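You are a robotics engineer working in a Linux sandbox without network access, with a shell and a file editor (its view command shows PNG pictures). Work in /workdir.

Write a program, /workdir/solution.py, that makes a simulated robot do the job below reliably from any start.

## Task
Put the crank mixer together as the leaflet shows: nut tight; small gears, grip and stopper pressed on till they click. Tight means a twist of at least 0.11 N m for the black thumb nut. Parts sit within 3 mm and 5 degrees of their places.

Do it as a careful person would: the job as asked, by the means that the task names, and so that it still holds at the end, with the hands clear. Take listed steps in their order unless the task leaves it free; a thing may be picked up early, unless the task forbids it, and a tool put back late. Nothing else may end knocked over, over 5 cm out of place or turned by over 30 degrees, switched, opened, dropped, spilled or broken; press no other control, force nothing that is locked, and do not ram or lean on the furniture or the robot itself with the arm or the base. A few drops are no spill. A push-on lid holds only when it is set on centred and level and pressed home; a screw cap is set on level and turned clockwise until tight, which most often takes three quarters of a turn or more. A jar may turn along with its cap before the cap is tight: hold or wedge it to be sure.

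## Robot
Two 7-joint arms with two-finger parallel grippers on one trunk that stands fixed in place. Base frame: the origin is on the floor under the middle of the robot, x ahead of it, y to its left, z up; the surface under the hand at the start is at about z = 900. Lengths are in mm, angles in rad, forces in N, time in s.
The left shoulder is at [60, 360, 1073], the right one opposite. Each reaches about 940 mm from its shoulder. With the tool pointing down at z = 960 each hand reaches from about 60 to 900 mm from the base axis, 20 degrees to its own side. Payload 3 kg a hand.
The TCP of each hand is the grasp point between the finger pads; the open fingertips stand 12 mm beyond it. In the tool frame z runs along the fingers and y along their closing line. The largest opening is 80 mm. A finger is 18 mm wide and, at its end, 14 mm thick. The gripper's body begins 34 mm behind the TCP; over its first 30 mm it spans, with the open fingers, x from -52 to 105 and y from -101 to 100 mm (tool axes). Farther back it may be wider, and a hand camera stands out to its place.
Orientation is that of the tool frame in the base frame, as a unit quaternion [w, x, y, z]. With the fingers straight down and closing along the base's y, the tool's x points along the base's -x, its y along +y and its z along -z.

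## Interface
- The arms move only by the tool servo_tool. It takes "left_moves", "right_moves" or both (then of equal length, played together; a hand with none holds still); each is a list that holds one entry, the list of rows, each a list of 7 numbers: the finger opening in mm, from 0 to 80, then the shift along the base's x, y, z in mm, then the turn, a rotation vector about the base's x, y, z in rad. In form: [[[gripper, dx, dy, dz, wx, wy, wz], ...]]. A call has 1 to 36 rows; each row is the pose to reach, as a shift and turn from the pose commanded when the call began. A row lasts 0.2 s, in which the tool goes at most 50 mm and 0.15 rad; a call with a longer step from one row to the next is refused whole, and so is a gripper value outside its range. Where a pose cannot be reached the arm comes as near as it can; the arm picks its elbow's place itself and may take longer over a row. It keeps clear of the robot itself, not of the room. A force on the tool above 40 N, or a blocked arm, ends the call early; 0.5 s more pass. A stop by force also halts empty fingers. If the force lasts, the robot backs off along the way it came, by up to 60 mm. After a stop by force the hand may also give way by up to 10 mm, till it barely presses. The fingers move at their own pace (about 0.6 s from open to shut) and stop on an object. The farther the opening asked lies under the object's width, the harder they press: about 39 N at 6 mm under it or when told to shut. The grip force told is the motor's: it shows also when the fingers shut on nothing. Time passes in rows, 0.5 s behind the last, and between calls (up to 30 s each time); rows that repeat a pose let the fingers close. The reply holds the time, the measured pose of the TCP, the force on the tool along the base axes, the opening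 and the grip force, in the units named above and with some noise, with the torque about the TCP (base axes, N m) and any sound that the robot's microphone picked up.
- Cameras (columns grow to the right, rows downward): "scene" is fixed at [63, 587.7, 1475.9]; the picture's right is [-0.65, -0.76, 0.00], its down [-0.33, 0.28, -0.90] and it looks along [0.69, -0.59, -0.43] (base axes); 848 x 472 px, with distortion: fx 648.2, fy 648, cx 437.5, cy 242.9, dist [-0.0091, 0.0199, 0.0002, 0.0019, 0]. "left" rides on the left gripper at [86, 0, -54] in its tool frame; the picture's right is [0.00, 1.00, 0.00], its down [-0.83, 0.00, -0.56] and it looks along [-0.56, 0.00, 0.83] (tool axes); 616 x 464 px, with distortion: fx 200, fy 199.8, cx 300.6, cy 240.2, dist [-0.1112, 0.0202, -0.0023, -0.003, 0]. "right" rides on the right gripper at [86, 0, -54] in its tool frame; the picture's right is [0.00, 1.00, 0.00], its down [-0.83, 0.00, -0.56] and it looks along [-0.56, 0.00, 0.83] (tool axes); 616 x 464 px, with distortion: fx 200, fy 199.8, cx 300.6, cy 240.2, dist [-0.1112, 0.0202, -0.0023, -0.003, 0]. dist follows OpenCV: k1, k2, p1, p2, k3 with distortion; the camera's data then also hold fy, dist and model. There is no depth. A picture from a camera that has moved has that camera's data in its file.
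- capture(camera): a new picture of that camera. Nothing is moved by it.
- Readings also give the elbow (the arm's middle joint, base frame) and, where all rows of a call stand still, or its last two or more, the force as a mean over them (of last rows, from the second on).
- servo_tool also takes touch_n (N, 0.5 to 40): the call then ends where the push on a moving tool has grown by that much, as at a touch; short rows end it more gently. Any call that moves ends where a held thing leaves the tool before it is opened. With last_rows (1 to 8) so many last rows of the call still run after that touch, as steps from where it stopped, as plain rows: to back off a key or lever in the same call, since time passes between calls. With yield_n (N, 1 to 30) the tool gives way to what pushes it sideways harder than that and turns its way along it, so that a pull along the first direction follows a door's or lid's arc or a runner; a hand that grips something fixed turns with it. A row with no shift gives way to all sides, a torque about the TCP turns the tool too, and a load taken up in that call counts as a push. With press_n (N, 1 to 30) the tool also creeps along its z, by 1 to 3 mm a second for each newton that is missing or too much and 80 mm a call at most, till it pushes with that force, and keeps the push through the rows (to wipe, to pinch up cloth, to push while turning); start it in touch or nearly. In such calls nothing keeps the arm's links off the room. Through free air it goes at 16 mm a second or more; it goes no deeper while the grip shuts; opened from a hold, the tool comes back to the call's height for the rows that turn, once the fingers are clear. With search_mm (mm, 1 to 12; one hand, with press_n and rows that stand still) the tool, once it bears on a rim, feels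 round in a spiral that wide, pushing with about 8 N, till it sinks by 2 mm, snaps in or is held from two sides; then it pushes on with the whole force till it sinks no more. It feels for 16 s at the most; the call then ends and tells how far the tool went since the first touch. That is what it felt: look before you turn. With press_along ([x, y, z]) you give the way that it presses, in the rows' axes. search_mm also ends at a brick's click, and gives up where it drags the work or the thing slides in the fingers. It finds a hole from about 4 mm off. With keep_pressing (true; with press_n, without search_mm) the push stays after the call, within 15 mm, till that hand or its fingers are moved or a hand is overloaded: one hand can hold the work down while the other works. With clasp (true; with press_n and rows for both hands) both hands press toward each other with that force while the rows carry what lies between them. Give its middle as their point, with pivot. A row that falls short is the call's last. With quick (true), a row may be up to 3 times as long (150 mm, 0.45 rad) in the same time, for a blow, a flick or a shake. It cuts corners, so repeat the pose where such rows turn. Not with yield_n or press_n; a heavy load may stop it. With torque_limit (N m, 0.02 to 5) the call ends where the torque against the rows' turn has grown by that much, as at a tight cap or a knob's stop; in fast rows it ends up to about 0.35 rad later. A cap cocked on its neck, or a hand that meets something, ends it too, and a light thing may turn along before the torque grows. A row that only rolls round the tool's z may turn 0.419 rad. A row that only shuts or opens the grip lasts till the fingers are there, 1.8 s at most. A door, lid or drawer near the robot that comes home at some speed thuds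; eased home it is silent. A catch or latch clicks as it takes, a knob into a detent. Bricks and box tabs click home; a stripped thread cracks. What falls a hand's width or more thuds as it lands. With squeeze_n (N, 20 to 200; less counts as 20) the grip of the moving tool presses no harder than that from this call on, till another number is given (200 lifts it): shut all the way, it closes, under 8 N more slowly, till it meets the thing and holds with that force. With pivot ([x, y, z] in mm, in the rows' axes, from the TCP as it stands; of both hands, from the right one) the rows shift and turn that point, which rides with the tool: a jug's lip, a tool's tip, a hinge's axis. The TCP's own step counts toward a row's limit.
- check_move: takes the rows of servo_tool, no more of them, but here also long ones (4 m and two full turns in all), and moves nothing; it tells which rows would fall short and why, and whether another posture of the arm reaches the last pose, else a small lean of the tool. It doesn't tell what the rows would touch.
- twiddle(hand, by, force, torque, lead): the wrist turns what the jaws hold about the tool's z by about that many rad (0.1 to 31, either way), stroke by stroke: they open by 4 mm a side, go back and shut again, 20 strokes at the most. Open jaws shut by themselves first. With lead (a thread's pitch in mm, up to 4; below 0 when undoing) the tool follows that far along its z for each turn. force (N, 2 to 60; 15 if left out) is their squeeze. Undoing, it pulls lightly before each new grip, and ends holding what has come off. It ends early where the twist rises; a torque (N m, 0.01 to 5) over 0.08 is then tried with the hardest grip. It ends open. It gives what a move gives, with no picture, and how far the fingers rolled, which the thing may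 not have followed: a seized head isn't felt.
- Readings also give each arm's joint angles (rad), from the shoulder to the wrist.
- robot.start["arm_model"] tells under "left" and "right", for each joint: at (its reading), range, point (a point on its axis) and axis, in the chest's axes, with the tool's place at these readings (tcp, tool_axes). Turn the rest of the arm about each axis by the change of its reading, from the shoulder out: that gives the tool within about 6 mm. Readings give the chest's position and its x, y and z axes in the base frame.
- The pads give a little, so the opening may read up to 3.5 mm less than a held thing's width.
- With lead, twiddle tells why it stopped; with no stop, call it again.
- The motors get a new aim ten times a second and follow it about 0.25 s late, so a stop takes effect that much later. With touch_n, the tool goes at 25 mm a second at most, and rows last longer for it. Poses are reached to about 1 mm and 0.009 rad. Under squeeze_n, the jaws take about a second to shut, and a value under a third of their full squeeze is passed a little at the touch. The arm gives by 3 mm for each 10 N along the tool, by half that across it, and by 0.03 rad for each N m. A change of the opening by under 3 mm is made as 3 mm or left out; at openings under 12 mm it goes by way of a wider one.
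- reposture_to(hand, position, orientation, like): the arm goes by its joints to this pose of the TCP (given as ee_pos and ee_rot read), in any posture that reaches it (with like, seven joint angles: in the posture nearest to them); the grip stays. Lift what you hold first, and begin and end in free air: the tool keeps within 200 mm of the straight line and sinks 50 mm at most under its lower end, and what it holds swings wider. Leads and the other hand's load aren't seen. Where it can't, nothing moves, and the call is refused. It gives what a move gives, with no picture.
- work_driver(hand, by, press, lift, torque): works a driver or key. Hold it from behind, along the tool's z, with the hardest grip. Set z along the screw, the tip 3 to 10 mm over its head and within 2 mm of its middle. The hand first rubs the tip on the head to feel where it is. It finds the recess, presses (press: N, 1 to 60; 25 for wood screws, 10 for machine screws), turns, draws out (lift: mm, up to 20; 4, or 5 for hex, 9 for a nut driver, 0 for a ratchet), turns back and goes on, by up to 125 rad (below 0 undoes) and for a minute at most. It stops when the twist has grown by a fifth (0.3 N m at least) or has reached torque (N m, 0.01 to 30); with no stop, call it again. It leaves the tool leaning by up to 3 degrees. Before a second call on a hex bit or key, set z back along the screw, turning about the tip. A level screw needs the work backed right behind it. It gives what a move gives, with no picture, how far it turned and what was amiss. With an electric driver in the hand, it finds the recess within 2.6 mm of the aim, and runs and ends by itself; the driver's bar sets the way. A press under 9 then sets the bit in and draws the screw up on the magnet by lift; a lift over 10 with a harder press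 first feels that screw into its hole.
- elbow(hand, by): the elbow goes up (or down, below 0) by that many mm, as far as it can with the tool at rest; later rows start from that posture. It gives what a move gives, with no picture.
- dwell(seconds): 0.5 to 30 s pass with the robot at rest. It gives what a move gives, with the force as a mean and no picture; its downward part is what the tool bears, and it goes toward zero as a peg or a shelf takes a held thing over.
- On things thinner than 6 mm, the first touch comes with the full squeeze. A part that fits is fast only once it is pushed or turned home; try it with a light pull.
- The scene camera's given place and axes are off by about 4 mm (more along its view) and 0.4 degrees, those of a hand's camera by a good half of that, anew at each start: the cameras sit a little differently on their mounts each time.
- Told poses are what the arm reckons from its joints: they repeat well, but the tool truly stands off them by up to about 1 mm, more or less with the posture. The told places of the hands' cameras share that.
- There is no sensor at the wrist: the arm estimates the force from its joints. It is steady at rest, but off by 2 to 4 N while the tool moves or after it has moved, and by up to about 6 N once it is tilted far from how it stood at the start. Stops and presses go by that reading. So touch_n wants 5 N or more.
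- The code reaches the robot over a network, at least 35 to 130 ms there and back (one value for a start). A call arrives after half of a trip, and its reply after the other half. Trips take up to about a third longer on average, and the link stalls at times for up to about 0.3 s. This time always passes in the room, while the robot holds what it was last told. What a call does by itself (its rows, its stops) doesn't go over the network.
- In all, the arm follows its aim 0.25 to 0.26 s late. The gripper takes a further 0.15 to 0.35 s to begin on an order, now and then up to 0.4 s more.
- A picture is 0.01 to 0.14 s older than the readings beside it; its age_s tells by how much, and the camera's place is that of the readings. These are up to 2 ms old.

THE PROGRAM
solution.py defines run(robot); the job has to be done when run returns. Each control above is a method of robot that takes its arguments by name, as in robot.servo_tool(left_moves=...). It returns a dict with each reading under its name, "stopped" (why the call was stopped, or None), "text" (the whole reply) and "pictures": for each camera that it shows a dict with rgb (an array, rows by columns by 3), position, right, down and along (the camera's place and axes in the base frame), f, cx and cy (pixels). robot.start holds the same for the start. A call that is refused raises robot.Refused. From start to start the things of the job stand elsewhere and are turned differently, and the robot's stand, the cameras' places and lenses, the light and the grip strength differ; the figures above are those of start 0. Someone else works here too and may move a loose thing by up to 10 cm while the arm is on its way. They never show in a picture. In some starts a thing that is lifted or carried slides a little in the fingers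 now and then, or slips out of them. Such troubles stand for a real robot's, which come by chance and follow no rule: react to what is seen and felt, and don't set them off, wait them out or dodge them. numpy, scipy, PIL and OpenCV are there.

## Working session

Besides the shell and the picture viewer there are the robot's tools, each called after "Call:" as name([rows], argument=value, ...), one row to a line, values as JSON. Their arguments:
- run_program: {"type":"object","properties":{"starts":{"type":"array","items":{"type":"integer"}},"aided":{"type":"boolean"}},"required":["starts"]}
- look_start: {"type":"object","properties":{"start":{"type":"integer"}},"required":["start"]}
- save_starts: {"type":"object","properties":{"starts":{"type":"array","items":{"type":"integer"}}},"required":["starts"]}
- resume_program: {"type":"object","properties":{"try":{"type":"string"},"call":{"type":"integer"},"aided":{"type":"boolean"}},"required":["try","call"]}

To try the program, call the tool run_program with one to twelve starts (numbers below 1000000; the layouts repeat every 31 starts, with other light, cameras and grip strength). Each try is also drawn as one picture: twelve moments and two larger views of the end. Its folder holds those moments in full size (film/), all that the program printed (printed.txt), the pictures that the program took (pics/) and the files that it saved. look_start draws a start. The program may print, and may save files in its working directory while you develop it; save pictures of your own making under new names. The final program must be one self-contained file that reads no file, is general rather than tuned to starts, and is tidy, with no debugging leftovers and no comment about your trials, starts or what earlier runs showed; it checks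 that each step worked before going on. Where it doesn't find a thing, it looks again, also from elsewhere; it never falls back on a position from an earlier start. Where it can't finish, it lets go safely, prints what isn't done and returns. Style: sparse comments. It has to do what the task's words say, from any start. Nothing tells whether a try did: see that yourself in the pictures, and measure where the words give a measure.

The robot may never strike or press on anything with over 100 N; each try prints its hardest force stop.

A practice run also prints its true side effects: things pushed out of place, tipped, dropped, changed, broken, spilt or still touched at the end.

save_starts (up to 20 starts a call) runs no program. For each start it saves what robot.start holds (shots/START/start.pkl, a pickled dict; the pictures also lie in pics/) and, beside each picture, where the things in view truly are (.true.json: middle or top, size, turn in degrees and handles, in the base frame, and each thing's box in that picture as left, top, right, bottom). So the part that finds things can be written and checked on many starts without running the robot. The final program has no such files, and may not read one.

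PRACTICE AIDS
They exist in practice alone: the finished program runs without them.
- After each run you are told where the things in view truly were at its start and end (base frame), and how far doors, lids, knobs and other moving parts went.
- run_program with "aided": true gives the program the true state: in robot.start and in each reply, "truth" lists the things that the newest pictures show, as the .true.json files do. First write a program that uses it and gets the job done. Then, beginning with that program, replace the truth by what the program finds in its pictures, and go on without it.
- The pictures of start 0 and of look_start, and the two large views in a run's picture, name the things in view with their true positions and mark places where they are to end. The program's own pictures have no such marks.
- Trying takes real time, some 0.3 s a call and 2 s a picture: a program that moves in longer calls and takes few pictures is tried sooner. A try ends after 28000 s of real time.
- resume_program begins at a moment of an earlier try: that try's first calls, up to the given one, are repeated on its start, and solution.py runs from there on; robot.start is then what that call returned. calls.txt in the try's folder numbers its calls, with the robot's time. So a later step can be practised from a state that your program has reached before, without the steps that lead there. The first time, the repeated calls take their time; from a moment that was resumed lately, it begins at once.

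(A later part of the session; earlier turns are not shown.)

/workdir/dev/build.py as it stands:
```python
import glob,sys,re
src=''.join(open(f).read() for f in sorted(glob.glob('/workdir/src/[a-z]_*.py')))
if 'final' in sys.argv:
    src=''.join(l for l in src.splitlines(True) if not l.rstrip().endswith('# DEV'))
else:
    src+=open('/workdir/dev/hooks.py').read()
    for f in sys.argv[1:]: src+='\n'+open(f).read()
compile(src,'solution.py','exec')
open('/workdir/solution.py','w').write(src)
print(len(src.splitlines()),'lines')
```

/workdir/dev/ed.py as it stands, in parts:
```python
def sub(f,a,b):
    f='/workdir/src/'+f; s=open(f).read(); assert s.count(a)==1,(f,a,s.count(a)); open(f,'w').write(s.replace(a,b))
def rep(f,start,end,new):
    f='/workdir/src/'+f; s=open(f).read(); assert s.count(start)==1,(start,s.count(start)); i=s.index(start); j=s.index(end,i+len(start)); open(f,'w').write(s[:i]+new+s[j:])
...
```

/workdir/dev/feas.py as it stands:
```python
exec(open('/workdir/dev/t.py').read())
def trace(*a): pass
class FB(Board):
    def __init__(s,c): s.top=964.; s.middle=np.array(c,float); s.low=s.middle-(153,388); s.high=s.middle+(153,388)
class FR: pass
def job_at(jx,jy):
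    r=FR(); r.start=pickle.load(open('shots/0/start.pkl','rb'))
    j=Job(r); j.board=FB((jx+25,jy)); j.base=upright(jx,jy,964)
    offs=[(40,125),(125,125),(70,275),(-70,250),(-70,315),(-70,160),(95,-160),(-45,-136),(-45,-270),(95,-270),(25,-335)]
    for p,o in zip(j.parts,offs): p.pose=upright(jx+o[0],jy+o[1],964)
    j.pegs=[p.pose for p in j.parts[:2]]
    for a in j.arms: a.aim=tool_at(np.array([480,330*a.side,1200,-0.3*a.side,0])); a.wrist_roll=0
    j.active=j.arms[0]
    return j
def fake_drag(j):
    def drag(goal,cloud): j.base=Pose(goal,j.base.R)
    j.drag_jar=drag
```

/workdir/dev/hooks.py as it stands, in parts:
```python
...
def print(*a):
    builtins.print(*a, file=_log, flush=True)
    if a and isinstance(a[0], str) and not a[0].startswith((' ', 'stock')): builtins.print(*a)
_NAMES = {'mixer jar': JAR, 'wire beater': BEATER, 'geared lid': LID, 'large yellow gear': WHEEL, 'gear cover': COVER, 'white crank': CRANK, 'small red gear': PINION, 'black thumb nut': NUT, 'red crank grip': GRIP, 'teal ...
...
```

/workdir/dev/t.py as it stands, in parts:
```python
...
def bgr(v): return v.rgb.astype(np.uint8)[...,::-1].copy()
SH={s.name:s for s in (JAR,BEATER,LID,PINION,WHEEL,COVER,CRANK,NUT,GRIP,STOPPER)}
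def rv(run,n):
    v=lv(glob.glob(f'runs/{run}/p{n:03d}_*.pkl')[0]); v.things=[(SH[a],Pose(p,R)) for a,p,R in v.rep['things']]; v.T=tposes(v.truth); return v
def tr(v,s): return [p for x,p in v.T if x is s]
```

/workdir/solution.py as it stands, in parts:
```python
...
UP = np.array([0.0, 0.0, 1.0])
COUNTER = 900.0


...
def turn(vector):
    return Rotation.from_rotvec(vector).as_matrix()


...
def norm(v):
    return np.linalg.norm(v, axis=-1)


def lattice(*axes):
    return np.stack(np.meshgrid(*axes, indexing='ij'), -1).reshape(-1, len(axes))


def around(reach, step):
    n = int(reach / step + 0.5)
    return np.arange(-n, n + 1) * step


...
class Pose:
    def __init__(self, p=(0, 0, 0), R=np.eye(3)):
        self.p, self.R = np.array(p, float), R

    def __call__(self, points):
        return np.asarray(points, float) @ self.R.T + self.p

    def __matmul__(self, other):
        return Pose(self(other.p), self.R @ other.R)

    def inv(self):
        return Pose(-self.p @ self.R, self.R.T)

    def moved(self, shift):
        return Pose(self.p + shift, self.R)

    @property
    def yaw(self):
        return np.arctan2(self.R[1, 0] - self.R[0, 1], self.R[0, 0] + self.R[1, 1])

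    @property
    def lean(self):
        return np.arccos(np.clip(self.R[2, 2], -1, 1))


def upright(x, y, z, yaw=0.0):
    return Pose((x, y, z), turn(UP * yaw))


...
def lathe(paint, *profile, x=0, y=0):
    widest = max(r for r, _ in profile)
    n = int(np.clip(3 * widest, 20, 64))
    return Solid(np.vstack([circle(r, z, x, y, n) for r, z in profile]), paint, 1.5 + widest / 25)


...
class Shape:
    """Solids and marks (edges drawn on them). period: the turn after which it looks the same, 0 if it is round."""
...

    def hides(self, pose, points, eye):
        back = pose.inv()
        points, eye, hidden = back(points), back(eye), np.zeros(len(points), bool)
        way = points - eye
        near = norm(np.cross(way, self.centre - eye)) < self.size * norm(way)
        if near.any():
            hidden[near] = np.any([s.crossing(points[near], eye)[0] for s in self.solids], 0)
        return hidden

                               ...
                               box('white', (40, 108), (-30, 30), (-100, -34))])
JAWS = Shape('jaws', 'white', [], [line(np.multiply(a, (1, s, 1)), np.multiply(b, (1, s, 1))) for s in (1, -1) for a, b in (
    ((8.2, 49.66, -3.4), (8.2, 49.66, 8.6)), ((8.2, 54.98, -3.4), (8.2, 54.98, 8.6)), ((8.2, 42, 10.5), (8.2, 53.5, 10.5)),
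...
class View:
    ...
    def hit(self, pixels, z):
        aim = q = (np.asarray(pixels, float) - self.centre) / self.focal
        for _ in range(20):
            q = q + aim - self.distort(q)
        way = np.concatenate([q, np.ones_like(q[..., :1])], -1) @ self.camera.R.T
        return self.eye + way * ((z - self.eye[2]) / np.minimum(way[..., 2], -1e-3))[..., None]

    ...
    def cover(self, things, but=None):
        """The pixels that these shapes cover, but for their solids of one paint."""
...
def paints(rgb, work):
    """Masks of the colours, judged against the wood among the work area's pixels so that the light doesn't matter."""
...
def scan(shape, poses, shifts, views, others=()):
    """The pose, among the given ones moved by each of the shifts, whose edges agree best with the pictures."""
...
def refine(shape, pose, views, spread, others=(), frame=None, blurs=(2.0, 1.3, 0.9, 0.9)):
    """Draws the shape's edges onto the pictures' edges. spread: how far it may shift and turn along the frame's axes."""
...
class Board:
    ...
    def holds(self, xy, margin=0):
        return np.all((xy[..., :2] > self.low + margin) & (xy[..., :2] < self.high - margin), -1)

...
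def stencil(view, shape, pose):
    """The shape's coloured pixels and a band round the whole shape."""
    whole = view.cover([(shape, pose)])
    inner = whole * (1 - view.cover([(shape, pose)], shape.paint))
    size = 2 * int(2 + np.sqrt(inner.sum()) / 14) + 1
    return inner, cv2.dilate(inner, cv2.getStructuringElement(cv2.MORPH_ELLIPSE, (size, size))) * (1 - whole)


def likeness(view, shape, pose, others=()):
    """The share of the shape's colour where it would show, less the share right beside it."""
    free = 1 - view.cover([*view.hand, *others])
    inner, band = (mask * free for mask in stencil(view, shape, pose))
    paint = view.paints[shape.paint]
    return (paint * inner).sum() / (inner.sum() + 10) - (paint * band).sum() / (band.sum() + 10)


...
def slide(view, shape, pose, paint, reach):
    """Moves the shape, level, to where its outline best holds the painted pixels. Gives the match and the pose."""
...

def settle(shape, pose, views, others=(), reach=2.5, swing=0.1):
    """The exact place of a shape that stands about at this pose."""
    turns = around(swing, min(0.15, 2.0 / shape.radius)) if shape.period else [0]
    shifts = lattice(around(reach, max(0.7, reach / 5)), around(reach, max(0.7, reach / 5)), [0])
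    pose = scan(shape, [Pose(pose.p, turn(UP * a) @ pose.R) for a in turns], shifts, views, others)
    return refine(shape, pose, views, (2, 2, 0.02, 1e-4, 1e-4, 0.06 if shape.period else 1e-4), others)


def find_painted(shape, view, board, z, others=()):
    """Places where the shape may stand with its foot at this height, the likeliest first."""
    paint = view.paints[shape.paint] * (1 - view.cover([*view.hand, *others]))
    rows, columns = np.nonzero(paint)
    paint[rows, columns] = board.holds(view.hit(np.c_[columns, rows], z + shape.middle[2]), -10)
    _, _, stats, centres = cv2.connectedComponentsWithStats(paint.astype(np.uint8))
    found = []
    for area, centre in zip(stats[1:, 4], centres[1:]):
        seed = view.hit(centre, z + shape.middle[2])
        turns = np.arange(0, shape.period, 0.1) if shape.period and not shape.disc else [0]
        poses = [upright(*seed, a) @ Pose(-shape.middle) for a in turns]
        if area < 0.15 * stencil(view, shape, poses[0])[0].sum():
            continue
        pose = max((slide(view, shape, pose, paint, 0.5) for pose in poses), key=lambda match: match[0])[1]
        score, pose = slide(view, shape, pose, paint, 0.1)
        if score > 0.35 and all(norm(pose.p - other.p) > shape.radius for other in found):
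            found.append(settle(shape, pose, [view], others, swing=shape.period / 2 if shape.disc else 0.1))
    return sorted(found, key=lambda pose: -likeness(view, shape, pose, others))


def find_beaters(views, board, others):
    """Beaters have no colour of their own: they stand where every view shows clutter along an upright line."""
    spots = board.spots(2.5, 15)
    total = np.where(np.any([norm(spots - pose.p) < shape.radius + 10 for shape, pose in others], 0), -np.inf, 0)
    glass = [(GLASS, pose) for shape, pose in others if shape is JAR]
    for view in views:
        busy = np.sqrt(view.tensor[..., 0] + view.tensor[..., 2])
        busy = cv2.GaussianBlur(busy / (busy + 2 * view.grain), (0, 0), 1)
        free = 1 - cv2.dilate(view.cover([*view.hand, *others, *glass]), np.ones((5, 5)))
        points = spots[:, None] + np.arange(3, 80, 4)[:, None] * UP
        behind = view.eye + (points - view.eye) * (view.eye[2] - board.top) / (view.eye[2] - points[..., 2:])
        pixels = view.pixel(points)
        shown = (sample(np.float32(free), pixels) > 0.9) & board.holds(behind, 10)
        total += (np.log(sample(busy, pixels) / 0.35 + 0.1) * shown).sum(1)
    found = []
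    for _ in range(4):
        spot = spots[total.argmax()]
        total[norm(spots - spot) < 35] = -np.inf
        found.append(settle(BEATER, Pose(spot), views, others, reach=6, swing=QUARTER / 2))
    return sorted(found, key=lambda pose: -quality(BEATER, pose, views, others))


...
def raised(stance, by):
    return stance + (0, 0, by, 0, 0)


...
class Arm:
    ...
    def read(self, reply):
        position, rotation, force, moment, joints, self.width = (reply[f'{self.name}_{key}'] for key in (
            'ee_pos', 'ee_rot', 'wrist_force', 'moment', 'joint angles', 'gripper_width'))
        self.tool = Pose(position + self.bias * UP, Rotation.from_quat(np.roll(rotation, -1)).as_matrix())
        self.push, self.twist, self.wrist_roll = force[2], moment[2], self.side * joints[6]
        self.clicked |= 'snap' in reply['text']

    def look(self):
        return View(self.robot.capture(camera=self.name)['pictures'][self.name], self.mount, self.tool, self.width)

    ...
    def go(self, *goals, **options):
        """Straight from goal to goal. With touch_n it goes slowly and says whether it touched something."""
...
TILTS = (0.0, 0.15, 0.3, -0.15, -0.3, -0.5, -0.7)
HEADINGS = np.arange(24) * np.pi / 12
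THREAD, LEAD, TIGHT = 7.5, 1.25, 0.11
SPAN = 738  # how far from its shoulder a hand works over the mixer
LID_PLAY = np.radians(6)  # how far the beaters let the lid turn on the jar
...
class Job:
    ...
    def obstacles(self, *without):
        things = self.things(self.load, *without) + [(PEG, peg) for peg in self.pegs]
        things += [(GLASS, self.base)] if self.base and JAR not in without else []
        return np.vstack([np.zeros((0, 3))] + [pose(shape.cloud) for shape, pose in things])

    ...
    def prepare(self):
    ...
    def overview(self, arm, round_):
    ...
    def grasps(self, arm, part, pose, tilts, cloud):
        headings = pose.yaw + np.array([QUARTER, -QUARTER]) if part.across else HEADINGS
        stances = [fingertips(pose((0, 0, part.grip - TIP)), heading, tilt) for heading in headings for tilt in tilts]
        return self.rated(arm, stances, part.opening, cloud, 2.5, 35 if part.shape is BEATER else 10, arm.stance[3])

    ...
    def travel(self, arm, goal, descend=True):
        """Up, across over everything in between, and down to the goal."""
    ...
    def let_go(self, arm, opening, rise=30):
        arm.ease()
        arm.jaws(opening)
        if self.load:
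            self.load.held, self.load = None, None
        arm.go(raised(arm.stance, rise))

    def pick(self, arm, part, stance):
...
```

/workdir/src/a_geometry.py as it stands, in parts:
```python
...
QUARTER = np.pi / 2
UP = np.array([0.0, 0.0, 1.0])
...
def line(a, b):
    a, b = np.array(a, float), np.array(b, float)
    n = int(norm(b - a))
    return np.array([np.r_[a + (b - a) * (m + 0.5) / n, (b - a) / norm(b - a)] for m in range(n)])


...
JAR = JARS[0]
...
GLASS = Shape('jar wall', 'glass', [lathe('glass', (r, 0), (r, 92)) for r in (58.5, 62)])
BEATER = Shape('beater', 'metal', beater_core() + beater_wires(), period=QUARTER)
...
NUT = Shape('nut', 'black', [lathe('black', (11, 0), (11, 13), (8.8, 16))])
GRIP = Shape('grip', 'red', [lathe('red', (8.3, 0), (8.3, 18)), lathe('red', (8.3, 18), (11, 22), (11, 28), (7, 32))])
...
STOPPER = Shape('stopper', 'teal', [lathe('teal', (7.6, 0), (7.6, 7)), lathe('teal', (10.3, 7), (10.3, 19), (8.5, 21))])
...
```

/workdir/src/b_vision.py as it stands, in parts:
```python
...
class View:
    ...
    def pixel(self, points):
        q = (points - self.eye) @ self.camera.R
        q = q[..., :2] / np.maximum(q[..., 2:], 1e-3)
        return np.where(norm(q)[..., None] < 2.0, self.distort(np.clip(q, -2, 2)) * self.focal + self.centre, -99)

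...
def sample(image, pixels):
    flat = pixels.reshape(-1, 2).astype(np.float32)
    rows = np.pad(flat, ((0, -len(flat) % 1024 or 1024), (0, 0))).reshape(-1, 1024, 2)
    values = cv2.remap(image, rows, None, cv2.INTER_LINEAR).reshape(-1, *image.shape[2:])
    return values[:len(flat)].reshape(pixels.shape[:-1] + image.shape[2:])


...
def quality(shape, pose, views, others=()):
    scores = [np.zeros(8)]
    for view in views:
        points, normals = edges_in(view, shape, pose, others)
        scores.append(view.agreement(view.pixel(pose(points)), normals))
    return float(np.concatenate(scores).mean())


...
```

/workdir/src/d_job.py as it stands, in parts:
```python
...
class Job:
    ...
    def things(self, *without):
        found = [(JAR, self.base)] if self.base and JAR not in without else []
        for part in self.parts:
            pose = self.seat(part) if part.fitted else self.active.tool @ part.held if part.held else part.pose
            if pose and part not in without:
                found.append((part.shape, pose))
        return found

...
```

```bash
cd /workdir && cp -r src src_023 && cp solution.py dev/solution_023.py && cat dev/ed.py && cat /tmp/t8.py && cat > /tmp/e1.py <<'E'
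exec(open('/workdir/dev/ed.py').read())
# geometry
sub(A,'''    @property
    def lean(self):
        return np.arccos(np.clip(self.R[2, 2], -1, 1))
''','''    @property
    def lies(self):
        return self.R[2, 2] < 0.7
''')
sub(A,'''    def hides(self, pose, points, eye):''','''    def resting(self, lean):
        """Its pose on the plane z = 0 with its top leaning that far toward x, and its middle over the origin."""
        R = turn((0, lean, 0))
        return Pose(-np.r_[R[:2] @ self.middle, (self.corners @ R[2]).min()], R)

    def hides(self, pose, points, eye):''')
sub(A,'''JAWS = Shape(''','''WRIST = lathe('white', (48, -260), (48, -100))
JAWS = Shape(''')
# vision
rep(B,'def settle(','def find_painted(','''def settle(shape, pose, views, others=(), reach=2.5, swing=0.1):
    """The exact place of a shape that rests about at this pose."""
    free = shape.period or pose.lies
    axis, radius = (Pose(pose(shape.middle)), shape.span) if pose.lies else (Pose(pose.p), shape.radius)
    turns = around(swing, min(0.15, 2.0 / radius)) if free else [0]
    shifts = lattice(around(reach, max(0.7, reach / 5)), around(reach, max(0.7, reach / 5)), [0])
    pose = scan(shape, [axis @ upright(0, 0, 0, a) @ axis.inv() @ pose for a in turns], shifts, views, others)
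    return refine(shape, pose, views, (2, 2, 0.02, 1e-4, 1e-4, 0.06 if free else 1e-4), others)


''')
rep(B,'def find_painted(','def find_beaters(','''def find_painted(shape, view, board, z, others=(), lean=0.0):
    """Places where the shape may rest at this height and with this lean, the likeliest first."""
    rest = shape.resting(lean)
    height = z + rest(shape.middle)[2]
    turns = np.arange(0, shape.period, 0.1) if shape.period and not shape.disc else HEADINGS if lean else [0]
    paint = view.paints[shape.paint] * (1 - view.cover([*view.hand, *others]))
    rows, columns = np.nonzero(paint)
    paint[rows, columns] = board.holds(view.hit(np.c_[columns, rows], height), -10)
    _, _, stats, centres = cv2.connectedComponentsWithStats(paint.astype(np.uint8))
    found = []
    for area, centre in zip(stats[1:, 4], centres[1:]):
        poses = [upright(*view.hit(centre, height)[:2], z, a) @ rest for a in turns]
        if area < 0.15 * stencil(view, shape, poses[0])[0].sum():
            continue
        pose = max((slide(view, shape, pose, paint, 0.5) for pose in poses), key=lambda match: match[0])[1]
        score, pose = slide(view, shape, pose, paint, 0.1)
        if score > 0.35 and all(norm(pose.p - other.p) > shape.radius for other in found):
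            found.append(settle(shape, pose, [view], others, swing=shape.period / 2 if shape.disc and not lean else 0.1))
    return sorted(found, key=lambda pose: -likeness(view, shape, pose, others))


''')
sub(A,'''COUNTER = 900.0
''','''HEADINGS = np.arange(24) * np.pi / 12
COUNTER = 900.0
''')
sub(D,'''HEADINGS = np.arange(24) * np.pi / 12
''','')
E
python3 /tmp/e1.py; cat > dev/x_topple.py <<'E'
def topple(self, part, spot=None, heading=None, height=6):
    cloud = self.obstacles()
    for tilts in ((-0.7,), (-0.5,), (-0.3,), TILTS):
        opts = [(c, arm, s) for arm in self.arms for c, s in self.grasps(arm, part, part.pose, tilts, cloud)]
        if opts: break
    _, arm, stance = min(opts, key=lambda o: o[0])
    self.pick(arm, part, stance)
    goal = stance.copy(); goal[4] = 0.3; goal[2] += height
    if spot is not None: goal[:2] = self.base.p[:2] + spot
    if heading is not None: goal[3] = heading
    self.travel(arm, raised(goal, 30)); arm.go(goal)
    self.let_go(arm, 70, 60)
    self.robot.dwell(seconds=2)
    v = arm.look()
    print('toppled', part.shape.name, [{k: t[k] for k in ('centre', 'yaw', 'tilt', 'foot_top_z')} for t in v.truth if _NAMES.get(t['name']) is part.shape])
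E
cat > dev/x_t1.py <<'E'
def carry_out(self):
    self.prepare()
    P = self.parts
    topple(self, P[3], None, None); topple(self, P[0], (-20, 230), 1.0, 10); topple(self, P[1], (70, 130), -0.6, 10)
    topple(self, P[10], (0, -330), 0.5); topple(self, P[9], (60, -250), -1.2);  topple(self, P[8], None, None)
    for arm in self.arms:
        for r in (0, 1): self.overview(arm, r)
Job.carry_out = carry_out
E
python3 dev/build.py dev/x_topple.py dev/x_t1.py
```

```text
def sub(f,a,b):
    f='/workdir/src/'+f; s=open(f).read(); assert s.count(a)==1,(f,a,s.count(a)); open(f,'w').write(s.replace(a,b))
def rep(f,start,end,new):
    f='/workdir/src/'+f; s=open(f).read(); assert s.count(start)==1,(start,s.count(start)); i=s.index(start); j=s.index(end,i+len(start)); open(f,'w').write(s[:i]+new+s[j:])
A,B,C,D='a_geometry.py','b_vision.py','c_motion.py','d_job.py'
exec(open('/workdir/dev/feas.py').read())
import collections
c=collections.defaultdict(list)
for n in range(31):
    T=alltruth(n); j=[t for t in T if t['name']=='mixer jar'][0]; c[tuple(j['centre'][:2])].append(n)
for (jx,jy),ns in sorted(c.items()):
    j=job_at(jx,jy); fake_drag(j); out=[]
    for part in j.parts:
        j.place_jar()
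        p=j.plan(part,part.pose)
        out.append(f'{part.shape.name[:7]}:'+(f'{p[0].name[0]}{p[1][3]:.1f}/{p[1][4]:.1f}' if p else 'NONE'))
        if p: j.active=p[0]
        part.fitted=part.done=True
    print((jx,jy),ns,j.base.p[:2],*out)
print(job_at(660,0).arms[1].shoulder)
1605 lines
```

Call:
run_program(starts=[1,3], aided=true)

```text
start 1: the program ran to its end; ended at 232 s after 126 calls; force stops 0; side effects: none; picture: runs/024_start1/film.png
truly, at the start (base frame, mm): mixer jar middle [660.0, 40.0, 1010.0], turned -90.0 degrees; wire beater middle [785.0, 165.0, 1013.0], turned -90.0 degrees; wire beater middle [700.0, 165.0, 1013.0], turned -90.0 degrees; geared lid middle [730.0, 315.0, 991.0], turned -90.0 degrees; large yellow gear middle [590.0, 200.0, 979.0], turned -90.0 degrees; gear cover middle [755.0, -120.0, 973.0], turned -90.0 degrees; white crank middle [615.0, -119.0, 976.0], turned -90.0 degrees; small red gear middle [590.0, 355.0, 970.0], turned -90.0 degrees; small red gear middle [590.0, 290.0, 970.0], turned -90.0 degrees; black thumb nut middle [615.0, -230.0, 972.0], turned -90.0 degrees; red crank grip middle [755.0, -230.0, 980.0], turned -90.0 degrees; teal stopper middle [685.0, -295.0, 974.0], turned -90.0 degrees; pastry board middle [685.0, 40.0, 942.0], turned -90.0 degrees
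truly, at the end (base frame, mm): mixer jar middle [660.0, 40.0, 1010.0], turned -90.0 degrees; wire beater middle [719.0, 147.0, 981.0], turned -171.0 degrees; wire beater middle [648.0, 265.0, 981.0], turned 86.0 degrees; geared lid middle [730.0, 315.0, 991.0], turned -90.0 degrees; large yellow gear middle [590.0, 200.0, 979.0], turned -90.0 degrees; gear cover middle [755.0, -120.0, 973.0], turned -90.0 degrees; white crank middle [615.0, -119.0, 976.0], turned -90.0 degrees; small red gear middle [590.0, 355.0, 970.0], turned -90.0 degrees; small red gear middle [608.0, 295.0, 970.0], turned -90.0 degrees; black thumb nut middle [617.0, -234.0, 975.0], turned -150.0 degrees; red crank grip middle [726.0, -231.0, 974.0], turned 16.0 degrees; teal stopper middle [665.0, -285.0, 974.0], turned -62.0 degrees; kitchen scale tare button middle [664.0, 465.0, 919.0], slid to -0.0 (shut 0.0, open 2.0); pastry board middle [685.0, 40.0, 942.0], turned -90.0 degrees; kitchen scale middle [750.0, 520.0, 909.0], turned -90.0 degrees
truly, parts that move: kitchen scale tare button slides from 0 (shut) to 2 (open) mm: -0 at the start, -0 to -0 on the way, -0 at the end; dial turns from 0 (shut) to 355 (open) degrees: 0 at the start, 0 to 0 on the way, 0 at the end
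toppled small gear [{'centre': [590.0, 355.0, 970.0], 'yaw': -90.0, 'tilt': 0, 'foot_top_z': [964.0, 977.0]}, {'centre': [608.0, 295.0, 970.0], 'yaw': -90.0, 'tilt': 0, 'foot_top_z': [964.0, 977.0]}]
toppled beater [{'centre': [785.0, 165.0, 1013.0], 'yaw': -90.0, 'tilt': 0, 'foot_top_z': [964.0, 1063.0]}, {'centre': [648.0, 265.0, 981.0], 'yaw': 86.0, 'tilt': 92, 'foot_top_z': [960.0, 1002.0]}]
toppled beater [{'centre': [719.0, 147.0, 981.0], 'yaw': -171.0, 'tilt': 92, 'foot_top_z': [960.0, 1002.0]}, {'centre': [648.0, 265.0, 981.0], 'yaw': 86.0, 'tilt': 92, 'foot_top_z': [960.0, 1002.0]}]
toppled stopper [{'centre': [665.0, -286.0, 975.0], 'yaw': -62.0, 'tilt': 90, 'foot_top_z': [960.0, 989.0]}]
toppled grip [{'centre': [726.0, -231.0, 974.0], 'yaw': 16.0, 'tilt': 83, 'foot_top_z': [958.0, 990.0]}]
toppled nut [{'centre': [617.0, -234.0, 975.0], 'yaw': -150.0, 'tilt': 90, 'foot_top_z': [960.0, 990.0]}]
The mixer is assembled.

start 3: the program ran to its end; ended at 92 s after 37 calls; force stops 0; side effects: none; picture: runs/024_start3/film.png
truly, at the start (base frame, mm): mixer jar middle [660.0, 90.0, 1010.0], turned -90.0 degrees; wire beater middle [785.0, 215.0, 1013.0], turned -90.0 degrees; wire beater middle [700.0, 215.0, 1013.0], turned -90.0 degrees; geared lid middle [730.0, 365.0, 991.0], turned -90.0 degrees; large yellow gear middle [590.0, 250.0, 979.0], turned -90.0 degrees; gear cover middle [755.0, -70.0, 973.0], turned -90.0 degrees; white crank middle [615.0, -69.0, 976.0], turned -90.0 degrees; small red gear middle [590.0, 405.0, 970.0], turned -90.0 degrees; small red gear middle [590.0, 340.0, 970.0], turned -90.0 degrees; black thumb nut middle [615.0, -180.0, 972.0], turned -90.0 degrees; red crank grip middle [755.0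, -180.0, 980.0], turned -90.0 degrees; teal stopper middle [685.0, -245.0, 974.0], turned -90.0 degrees; pastry board middle [685.0, 90.0, 942.0], turned -90.0 degrees
truly, at the end (base frame, mm): mixer jar middle [660.0, 90.0, 1010.0], turned -90.0 degrees; wire beater middle [785.0, 215.0, 1013.0], turned -90.0 degrees; wire beater middle [700.0, 215.0, 1013.0], turned -90.0 degrees; geared lid middle [730.0, 365.0, 991.0], turned -90.0 degrees; large yellow gear middle [590.0, 250.0, 979.0], turned -90.0 degrees; gear cover middle [755.0, -70.0, 973.0], turned -90.0 degrees; white crank middle [615.0, -69.0, 976.0], turned -90.0 degrees; small red gear middle [590.0, 405.0, 970.0], turned -90.0 degrees; small red gear middle [609.0, 344.0, 970.0], turned -90.0 degrees; black thumb nut middle [615.0, -180.0, 972.0], turned -90.0 degrees; red crank grip middle [755.0, -180.0, 980.0], turned -90.0 degrees; teal stopper middle [685.0, -245.0, 974.0], turned -90.0 degrees; pastry board middle [685.0, 90.0, 942.0], turned -90.0 degrees
truly, parts that move: kitchen scale tare button slides from 0 (shut) to 2 (open) mm: -0 at the start, -0 to -0 on the way, -0 at the end; dial turns from 0 (shut) to 355 (open) degrees: 0 at the start, 0 to 0 on the way, 0 at the end
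toppled small gear [{'centre': [590.0, 405.0, 970.0], 'yaw': -90.0, 'tilt': 0, 'foot_top_z': [964.0, 977.0]}, {'centre': [609.0, 344.0, 970.0], 'yaw': -90.0, 'tilt': 0, 'foot_top_z': [964.0, 977.0]}]
Stopped: it is not where it was. Not fitted: beater, beater, lid, small gear, small gear, large gear, cover, crank, nut, grip, stopper
```

```bash
cd /workdir && cat runs/024_start3/log.txt | cut -c1-260; ls runs/024_start3 runs/024_start1 | tr '\n' ' '; python3 -c "
exec(open('dev/t.py').read())
import glob
n=len(glob.glob('runs/024_start3/p*.pkl'))-1
v=rv('024_start3',n); a=cv2.rotate(bgr(v),cv2.ROTATE_180); print(v.tool.p,v.tool.R)
w=rv('024_start1',len(glob.glob('runs/024_start1/p*.pkl'))-7); b=cv2.rotate(bgr(w),cv2.ROTATE_180)
cv2.imwrite('pics/m.png',np.hstack([a,b]))"
```

```text
 t12 left felt 964.1
 t28 right felt 964.4
stock top 964.1 bias -0.3 missing [] cpu 22: beater err [-1.2 -1.   0.1] yaw 5.4
   #4 check jar L0.84 q0.33 err [-0.5  0.5  0.1] yaw -0.6
   #4 part small gear L0.85 q0.43 err [-0.6 -0.8  0.1]
   #5 part small gear L0.79 q0.35 err [-0.9 -0.1  0.1]
toppled small gear [{'centre': [590.0, 405.0, 970.0], 'yaw': -90.0, 'tilt': 0, 'foot_top_z': [964.0, 977.0]}, {'centre': [609.0, 344.0, 970.0], 'yaw': -90.0, 'tilt': 0, 'foot_top_z': [964.0, 977.0]}]
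   #8 check jar L0.76 q0.38 err [-1.7  0.7  0.1] yaw -0.6
   #8 part beater L0.00 q0.14 err [-1.  -0.1  0.1] yaw -1.1
Stopped: it is not where it was. Not fitted: beater, beater, lid, small gear, small gear, large gear, cover, crank, nut, grip, stopper
runs/024_start1: calls.txt film film.png log.txt p000_right.pkl p001_right.pkl p002_left.pkl p003_left.pkl p004_left.pkl p005_left.pkl p006_left.pkl p007_left.pkl p008_left.pkl p009_left.pkl p010_left.pkl p011_left.pkl p012_left.pkl p013_left.pkl p014_left.pkl p015_left.pkl p016_right.pkl p017_right.pkl p018_right.pkl p019_right.pkl p020_right.pkl p021_right.pkl p022_right.pkl p023_right.pkl p024_right.pkl p025_right.pkl p026_right.pkl p027_right.pkl p028_left.pkl p029_left.pkl p030_left.pkl p031_left.pkl p032_right.pkl p033_right.pkl p034_right.pkl p035_right.pkl pics printed.txt solution.py  runs/024_start3: calls.txt film film.png log.txt p000_right.pkl p001_right.pkl p002_left.pkl p003_left.pkl p004_left.pkl p005_left.pkl p006_left.pkl p007_left.pkl p008_left.pkl p009_left.pkl pics printed.txt solution.py [ 700.5  214.  1096.8] [[ 0.   -1.    0.  ]
 [-0.76  0.   -0.65]
 [ 0.65  0.   -0.76]]
```

View /workdir/pics/m.png

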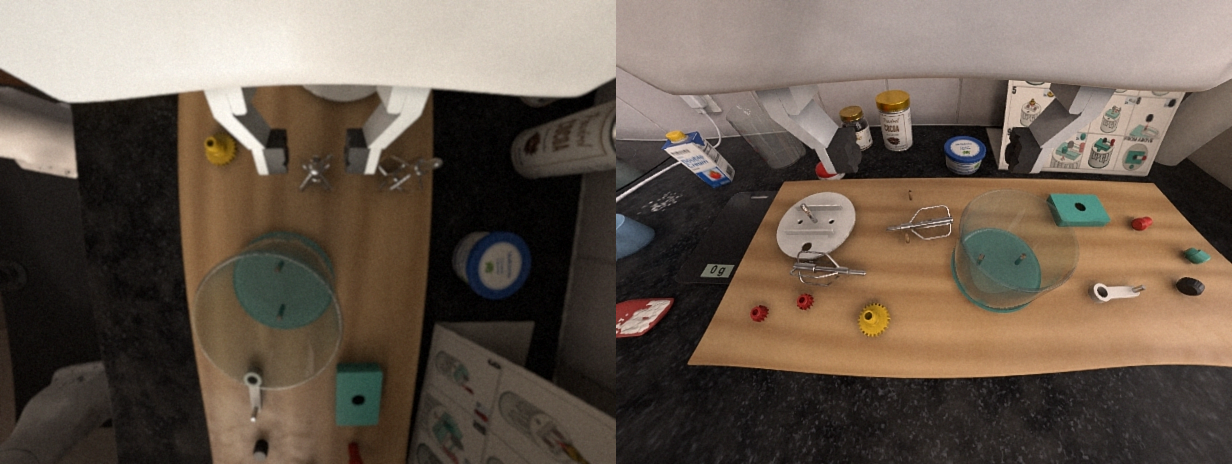

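```bash
cd /workdir && grep -n "lean" src/*.py | grep -v "^src/b_vision\|resting" ; cat > /tmp/e2.py <<'E'
exec(open('/workdir/dev/ed.py').read())
rep(A,'    def resting(self, lean):','    def hides(','''    def resting(self, lying):
        """Its pose on the plane z = 0 with its middle over the origin; lying, its top points along x."""
        R = turn((0, lying * QUARTER, 0))
        return Pose(-np.r_[R[:2] @ self.middle, (self.corners @ R[2]).min()], R)

''')
sub(B,'''others=(), lean=0.0):
    """Places where the shape may rest at this height and with this lean, the likeliest first."""
    rest = shape.resting(lean)''','''others=(), lying=False):
    """Places where the shape may stand or lie at this height, the likeliest first."""
    rest = shape.resting(lying)''')
sub(B,'''np.arange(0, shape.period, 0.1) if shape.period and not shape.disc else HEADINGS if lean else [0]''',
'''HEADINGS if lying else np.arange(0, shape.period, 0.1) if shape.period and not shape.disc else [0]''')
sub(B,'''swing=shape.period / 2 if shape.disc and not lean else 0.1))''','''swing=max(0.15, shape.disc * shape.period / 2)))''')
s=open('/workdir/src/'+B).read(); i=s.index('def find_beaters(')
open('/workdir/src/'+B,'w').write(s[:i]+'''def find_beaters(views, board, others, lying=False):
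    """Beaters have no colour of their own: they are where every view shows clutter along a line."""
    spots = board.spots(5 if lying else 2.5, 15)
    spots = spots[np.all([norm(spots - pose.p) > shape.radius + 10 for shape, pose in others], 0)]
    rests = [upright(0, 0, 0, a) @ BEATER.resting(lying) for a in (HEADINGS if lying else [0])]
    glass = [(GLASS, pose) for shape, pose in others if shape is JAR]
    totals = np.zeros((len(rests), len(spots)))
    for view in views:
        busy = np.sqrt(view.tensor[..., 0] + view.tensor[..., 2])
        busy = cv2.GaussianBlur(busy / (busy + 2 * view.grain), (0, 0), 1)
        free = 1 - cv2.dilate(view.cover([*view.hand, *others, *glass]), np.ones((5, 5)))
        for total, rest in zip(totals, rests):
            points = spots[:, None] + rest(np.arange(3, 80, 8 if lying else 4)[:, None] * UP)
            behind = view.eye + (points - view.eye) * (view.eye[2] - board.top) / (view.eye[2] - points[..., 2:])
            pixels = view.pixel(points)
            shown = (sample(np.float32(free), pixels) > 0.9) & board.holds(behind, 10)
            total += (np.log(sample(busy, pixels) / 0.35 + 0.1) * shown).sum(1)
    found = []
    for _ in range(4):
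        i, j = np.unravel_index(totals.argmax(), totals.shape)
        totals[:, norm(spots - spots[j]) < 35] = -np.inf
        seeds = [upright(*spots[j], a) @ rests[i] for a in (0, np.pi)[:1 + lying]]
        found += [settle(BEATER, seed, views, others, *((18, 0.2) if lying else (6, QUARTER / 2))) for seed in seeds]
    return found
''')
E
python3 /tmp/e2.py; cat > /tmp/v1.py <<'E'
exec(open('/workdir/dev/feas.py').read())
def note(*a): pass
views=[rv('024_start1',n) for n in range(28,36)]
j=job_at(660,40)
others=[(s,p) for s,p in j.things() if s not in (BEATER,GRIP,STOPPER,NUT)]
for vs in ([views[i] for i in (0,1,4,5)],views):
    t=time.process_time(); f=find_beaters(vs,j.board,others,True); print(time.process_time()-t)
    for p in f: print(p(BEATER.middle),np.degrees(p.yaw).round(),round(quality(BEATER,p,vs,others),2))
    t=time.process_time(); f=find_beaters(vs,j.board,others); print(time.process_time()-t)
    for p in f: print(p(BEATER.middle),np.degrees(p.yaw).round(),round(quality(BEATER,p,vs,others),2))
for s in (GRIP,STOPPER,NUT):
  others=[(x,p) for x,p in j.things() if x not in (BEATER,GRIP,STOPPER,NUT)]
  for n in (4,5,6,7):
    v=views[n]
    for ly in (0,1):
        t=time.process_time(); f=find_painted(s,v,j.board,964,others,ly)
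        print(s.name,n,ly,f'{time.process_time()-t:.1f}s',[(p(s.middle).round(),np.degrees(p.yaw).round(),round(float(likeness(v,s,p,others)),2),round(quality(s,p,[v],others),2)) for p in f[:1]])
E
python3 /tmp/v1.py
```

```text
src/a_geometry.py:178:        """Its pose on the plane z = 0 with its top leaning that far toward x, and its middle over the origin."""
src/a_geometry.py:179:        R = turn((0, lean, 0))
3.826769669
[652.3  306.51 981.39] 79.0 0.18
[647.26 265.84 981.38] -93.0 0.26
[647.15 265.63 981.39] -93.0 0.27
[655.32 261.91 981.39] 85.0 0.12
[723.8  107.52 981.39] -84.0 0.17
[718.35 146.45 981.38] 100.0 0.27
[718.36 146.52 981.38] 100.0 0.27
[714.44 168.87 981.39] -83.0 0.1
2.256510873
[ 635.82  270.52 1013.5 ] 22.0 0.06
[ 656.16 -276.69 1013.5 ] 13.0 0.05
[ 637.98  305.91 1013.5 ] 16.0 0.03
[ 606.51 -221.94 1013.5 ] -3.0 0.07
6.9890538289999995
[720.17 107.7  981.39] -93.0 0.16
[718.73 146.68 981.38] 99.0 0.28
[718.73 146.71 981.38] 99.0 0.28
[718.38 152.95 981.39] -85.0 0.1
[654.11 306.35 981.39] 75.0 0.17
[647.56 266.01 981.38] -94.0 0.27
[647.55 265.96 981.38] -94.0 0.27
[655.84 260.49 981.38] 84.0 0.1
4.7196897060000005
[ 637.04  271.63 1013.5 ] 23.0 0.06
[ 709.04  139.49 1013.5 ] 33.0 0.02
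[ 651.94  290.98 1013.5 ] 28.0 0.05
[ 658.89 -270.69 1013.5 ] 14.0 0.04
grip 4 0 0.0s [(array([ 713., -228.,  980.]), np.float64(0.0), 0.43, 0.12)]
grip 4 1 0.1s [(array([ 724., -232.,  975.]), np.float64(104.0), 0.79, 0.45)]
grip 5 0 0.1s [(array([ 722., -227.,  980.]), np.float64(0.0), 0.53, 0.18)]
grip 5 1 0.2s [(array([ 724., -231.,  975.]), np.float64(106.0), 0.86, 0.46)]
grip 6 0 0.0s [(array([ 718., -231.,  980.]), np.float64(-0.0), 0.46, 0.16)]
grip 6 1 0.2s [(array([ 725., -233.,  975.]), np.float64(106.0), 0.77, 0.44)]
grip 7 0 0.0s [(array([ 721., -223.,  980.]), np.float64(0.0), 0.7, 0.23)]
grip 7 1 0.1s [(array([ 724., -230.,  975.]), np.float64(106.0), 0.83, 0.45)]
stopper 4 0 0.0s [(array([ 661., -285.,  974.]), np.float64(0.0), 0.77, 0.47)]
stopper 4 1 0.1s [(array([ 663., -285.,  974.]), np.float64(-150.0), 0.81, 0.46)]
stopper 5 0 0.0s [(array([ 662., -281.,  975.]), np.float64(0.0), 0.65, 0.39)]
stopper 5 1 0.1s [(array([ 664., -285.,  974.]), np.float64(-146.0), 0.75, 0.32)]
stopper 6 0 0.0s [(array([ 663., -286.,  975.]), np.float64(0.0), 0.81, 0.45)]
stopper 6 1 0.1s [(array([ 665., -285.,  974.]), np.float64(-151.0), 0.88, 0.43)]
stopper 7 0 0.0s []
stopper 7 1 0.1s []
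nut 4 0 0.1s [(array([ 617., -235.,  972.]), np.float64(-0.0), 0.51, 0.44)]
nut 4 1 0.4s [(array([ 615., -234.,  975.]), np.float64(116.0), 0.56, 0.54)]
nut 5 0 0.2s [(array([ 617., -238.,  972.]), np.float64(-0.0), 0.59, 0.57)]
nut 5 1 0.5s [(array([ 616., -235.,  975.]), np.float64(-128.0), 0.59, 0.47)]
nut 6 0 0.1s [(array([ 617., -234.,  972.]), np.float64(0.0), 0.7, 0.5)]
nut 6 1 0.4s [(array([ 616., -233.,  975.]), np.float64(120.0), 0.72, 0.58)]
nut 7 0 0.1s [(array([ 615., -238.,  972.]), np.float64(0.0), 0.53, 0.54)]
nut 7 1 0.4s [(array([ 615., -234.,  975.]), np.float64(-156.0), 0.54, 0.49)]
```

```bash
cd /workdir && cat > /tmp/v2.py <<'E'
exec(open('/workdir/dev/feas.py').read())
def test(v,s,near,tag):
    b=FB((700,0)); b.low=np.array([500,-520]); b.high=np.array([900,520]); top=v.rep['top']
    others=[(x,p) for x,p in v.things if x is not s]
    out=[]
    for ly in (0,1):
        f=[p for p in find_painted(s,v,b,top,others,ly) if norm(p(s.middle)[:2]-near[:2])<25]
        if ly and f: 
            c=Pose(f[0](s.middle)); f=[f[0],settle(s,c@upright(0,0,0,np.pi)@c.inv()@f[0],[v],others,swing=0.3)]
        out+=[f'{ly} {np.degrees(p.yaw):4.0f} L{likeness(v,s,p,others):.2f} q{quality(s,p,[v],others):.2f} |' for p in f[:2]]
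    print(tag,s.name,*out)
for n in range(16,36):
    v=rv('024_start1',n)
    for s,c in ((STOPPER,(665,-285,974)),(GRIP,(726,-231,974))):
        if n>=(19 if s is STOPPER else 23) and norm(v.eye-c)<230: test(v,s,np.array(c),f'lying {n} {norm(v.eye-c):.0f}')
for run in sorted(glob.glob('runs/02[12]*')):
    for n,name in re.findall(r'#(\d+) part (stopper)',open(run+'/log.txt').read()):
        v=rv(run[5:],int(n)); test(v,SH[name],tr(v,SH[name])[0].p,f'{run[5:]} {n}')
E
python3 /tmp/v2.py
```

```text
lying 19 152 stopper 0   -0 L0.86 q0.57 | 1 -150 L0.90 q0.63 | 1   29 L0.85 q0.54 |
lying 20 203 stopper
lying 21 204 stopper
lying 22 181 stopper
lying 23 205 stopper 0   -0 L0.67 q0.34 | 1 -168 L0.77 q0.34 | 1   31 L0.70 q0.39 |
lying 23 168 grip 0   -0 L0.54 q0.20 | 1  107 L0.88 q0.55 | 1  -76 L0.60 q0.29 |
lying 24 185 stopper
lying 24 200 grip
lying 25 173 stopper
lying 25 189 grip
lying 26 150 stopper
lying 26 168 grip
lying 27 201 stopper 0    0 L0.64 q0.41 | 1 -155 L0.78 q0.43 | 1   21 L0.60 q0.32 |
lying 27 209 grip 1  106 L0.78 q0.48 | 1  -89 L0.64 q0.28 |
021_start12 80 stopper 0    0 L0.84 q0.58 | 1 -113 L0.79 q0.25 | 1   51 L0.78 q0.33 |
021_start12 81 stopper 0    0 L0.90 q0.61 | 1  -15 L0.84 q0.46 | 1  165 L0.84 q0.46 |
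021_start16 66 stopper 0    0 L0.89 q0.65 | 1  173 L0.78 q0.49 | 1  -14 L0.79 q0.49 |
021_start16 67 stopper 0    0 L0.90 q0.59 | 1   -0 L0.89 q0.54 | 1  179 L0.84 q0.52 |
021_start18 62 stopper 0    0 L0.83 q0.54 | 1   82 L0.77 q0.22 | 1 -115 L0.73 q0.28 |
021_start18 63 stopper 0   -0 L0.89 q0.56 | 1    7 L0.83 q0.38 | 1  179 L0.83 q0.41 |
022_start13 70 stopper 0    0 L0.85 q0.60 | 1 -174 L0.77 q0.42 | 1  -11 L0.76 q0.43 |
022_start13 71 stopper 0   -0 L0.92 q0.59 | 1  -15 L0.83 q0.48 | 1  171 L0.85 q0.47 |
022_start14 70 stopper 0    0 L0.86 q0.58 | 1 -112 L0.79 q0.24 | 1   84 L0.79 q0.30 |
022_start14 71 stopper 0   -0 L0.89 q0.58 | 1  -30 L0.85 q0.48 | 1  155 L0.86 q0.51 |
022_start14 74 stopper 0   -0 L0.89 q0.57 | 1  -29 L0.84 q0.48 | 1  158 L0.85 q0.48 |
022_start14 75 stopper 0   -0 L0.90 q0.57 | 1  -30 L0.86 q0.49 | 1  155 L0.86 q0.49 |
022_start14 78 stopper 0   -0 L0.89 q0.57 | 1  -30 L0.84 q0.48 | 1  158 L0.84 q0.49 |
022_start14 79 stopper 0   -0 L0.89 q0.57 | 1  -30 L0.86 q0.48 | 1  157 L0.86 q0.50 |
022_start17 72 stopper 0   -0 L0.84 q0.55 | 1  -97 L0.78 q0.23 | 1  100 L0.78 q0.29 |
022_start17 73 stopper 0    0 L0.91 q0.54 | 1  -15 L0.84 q0.44 | 1  173 L0.85 q0.42 |
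022_start20 84 stopper 0    0 L0.88 q0.62 | 1    8 L0.81 q0.47 | 1  170 L0.75 q0.45 |
022_start20 85 stopper 0    0 L0.90 q0.56 | 1   -0 L0.87 q0.52 | 1  180 L0.81 q0.48 |
```

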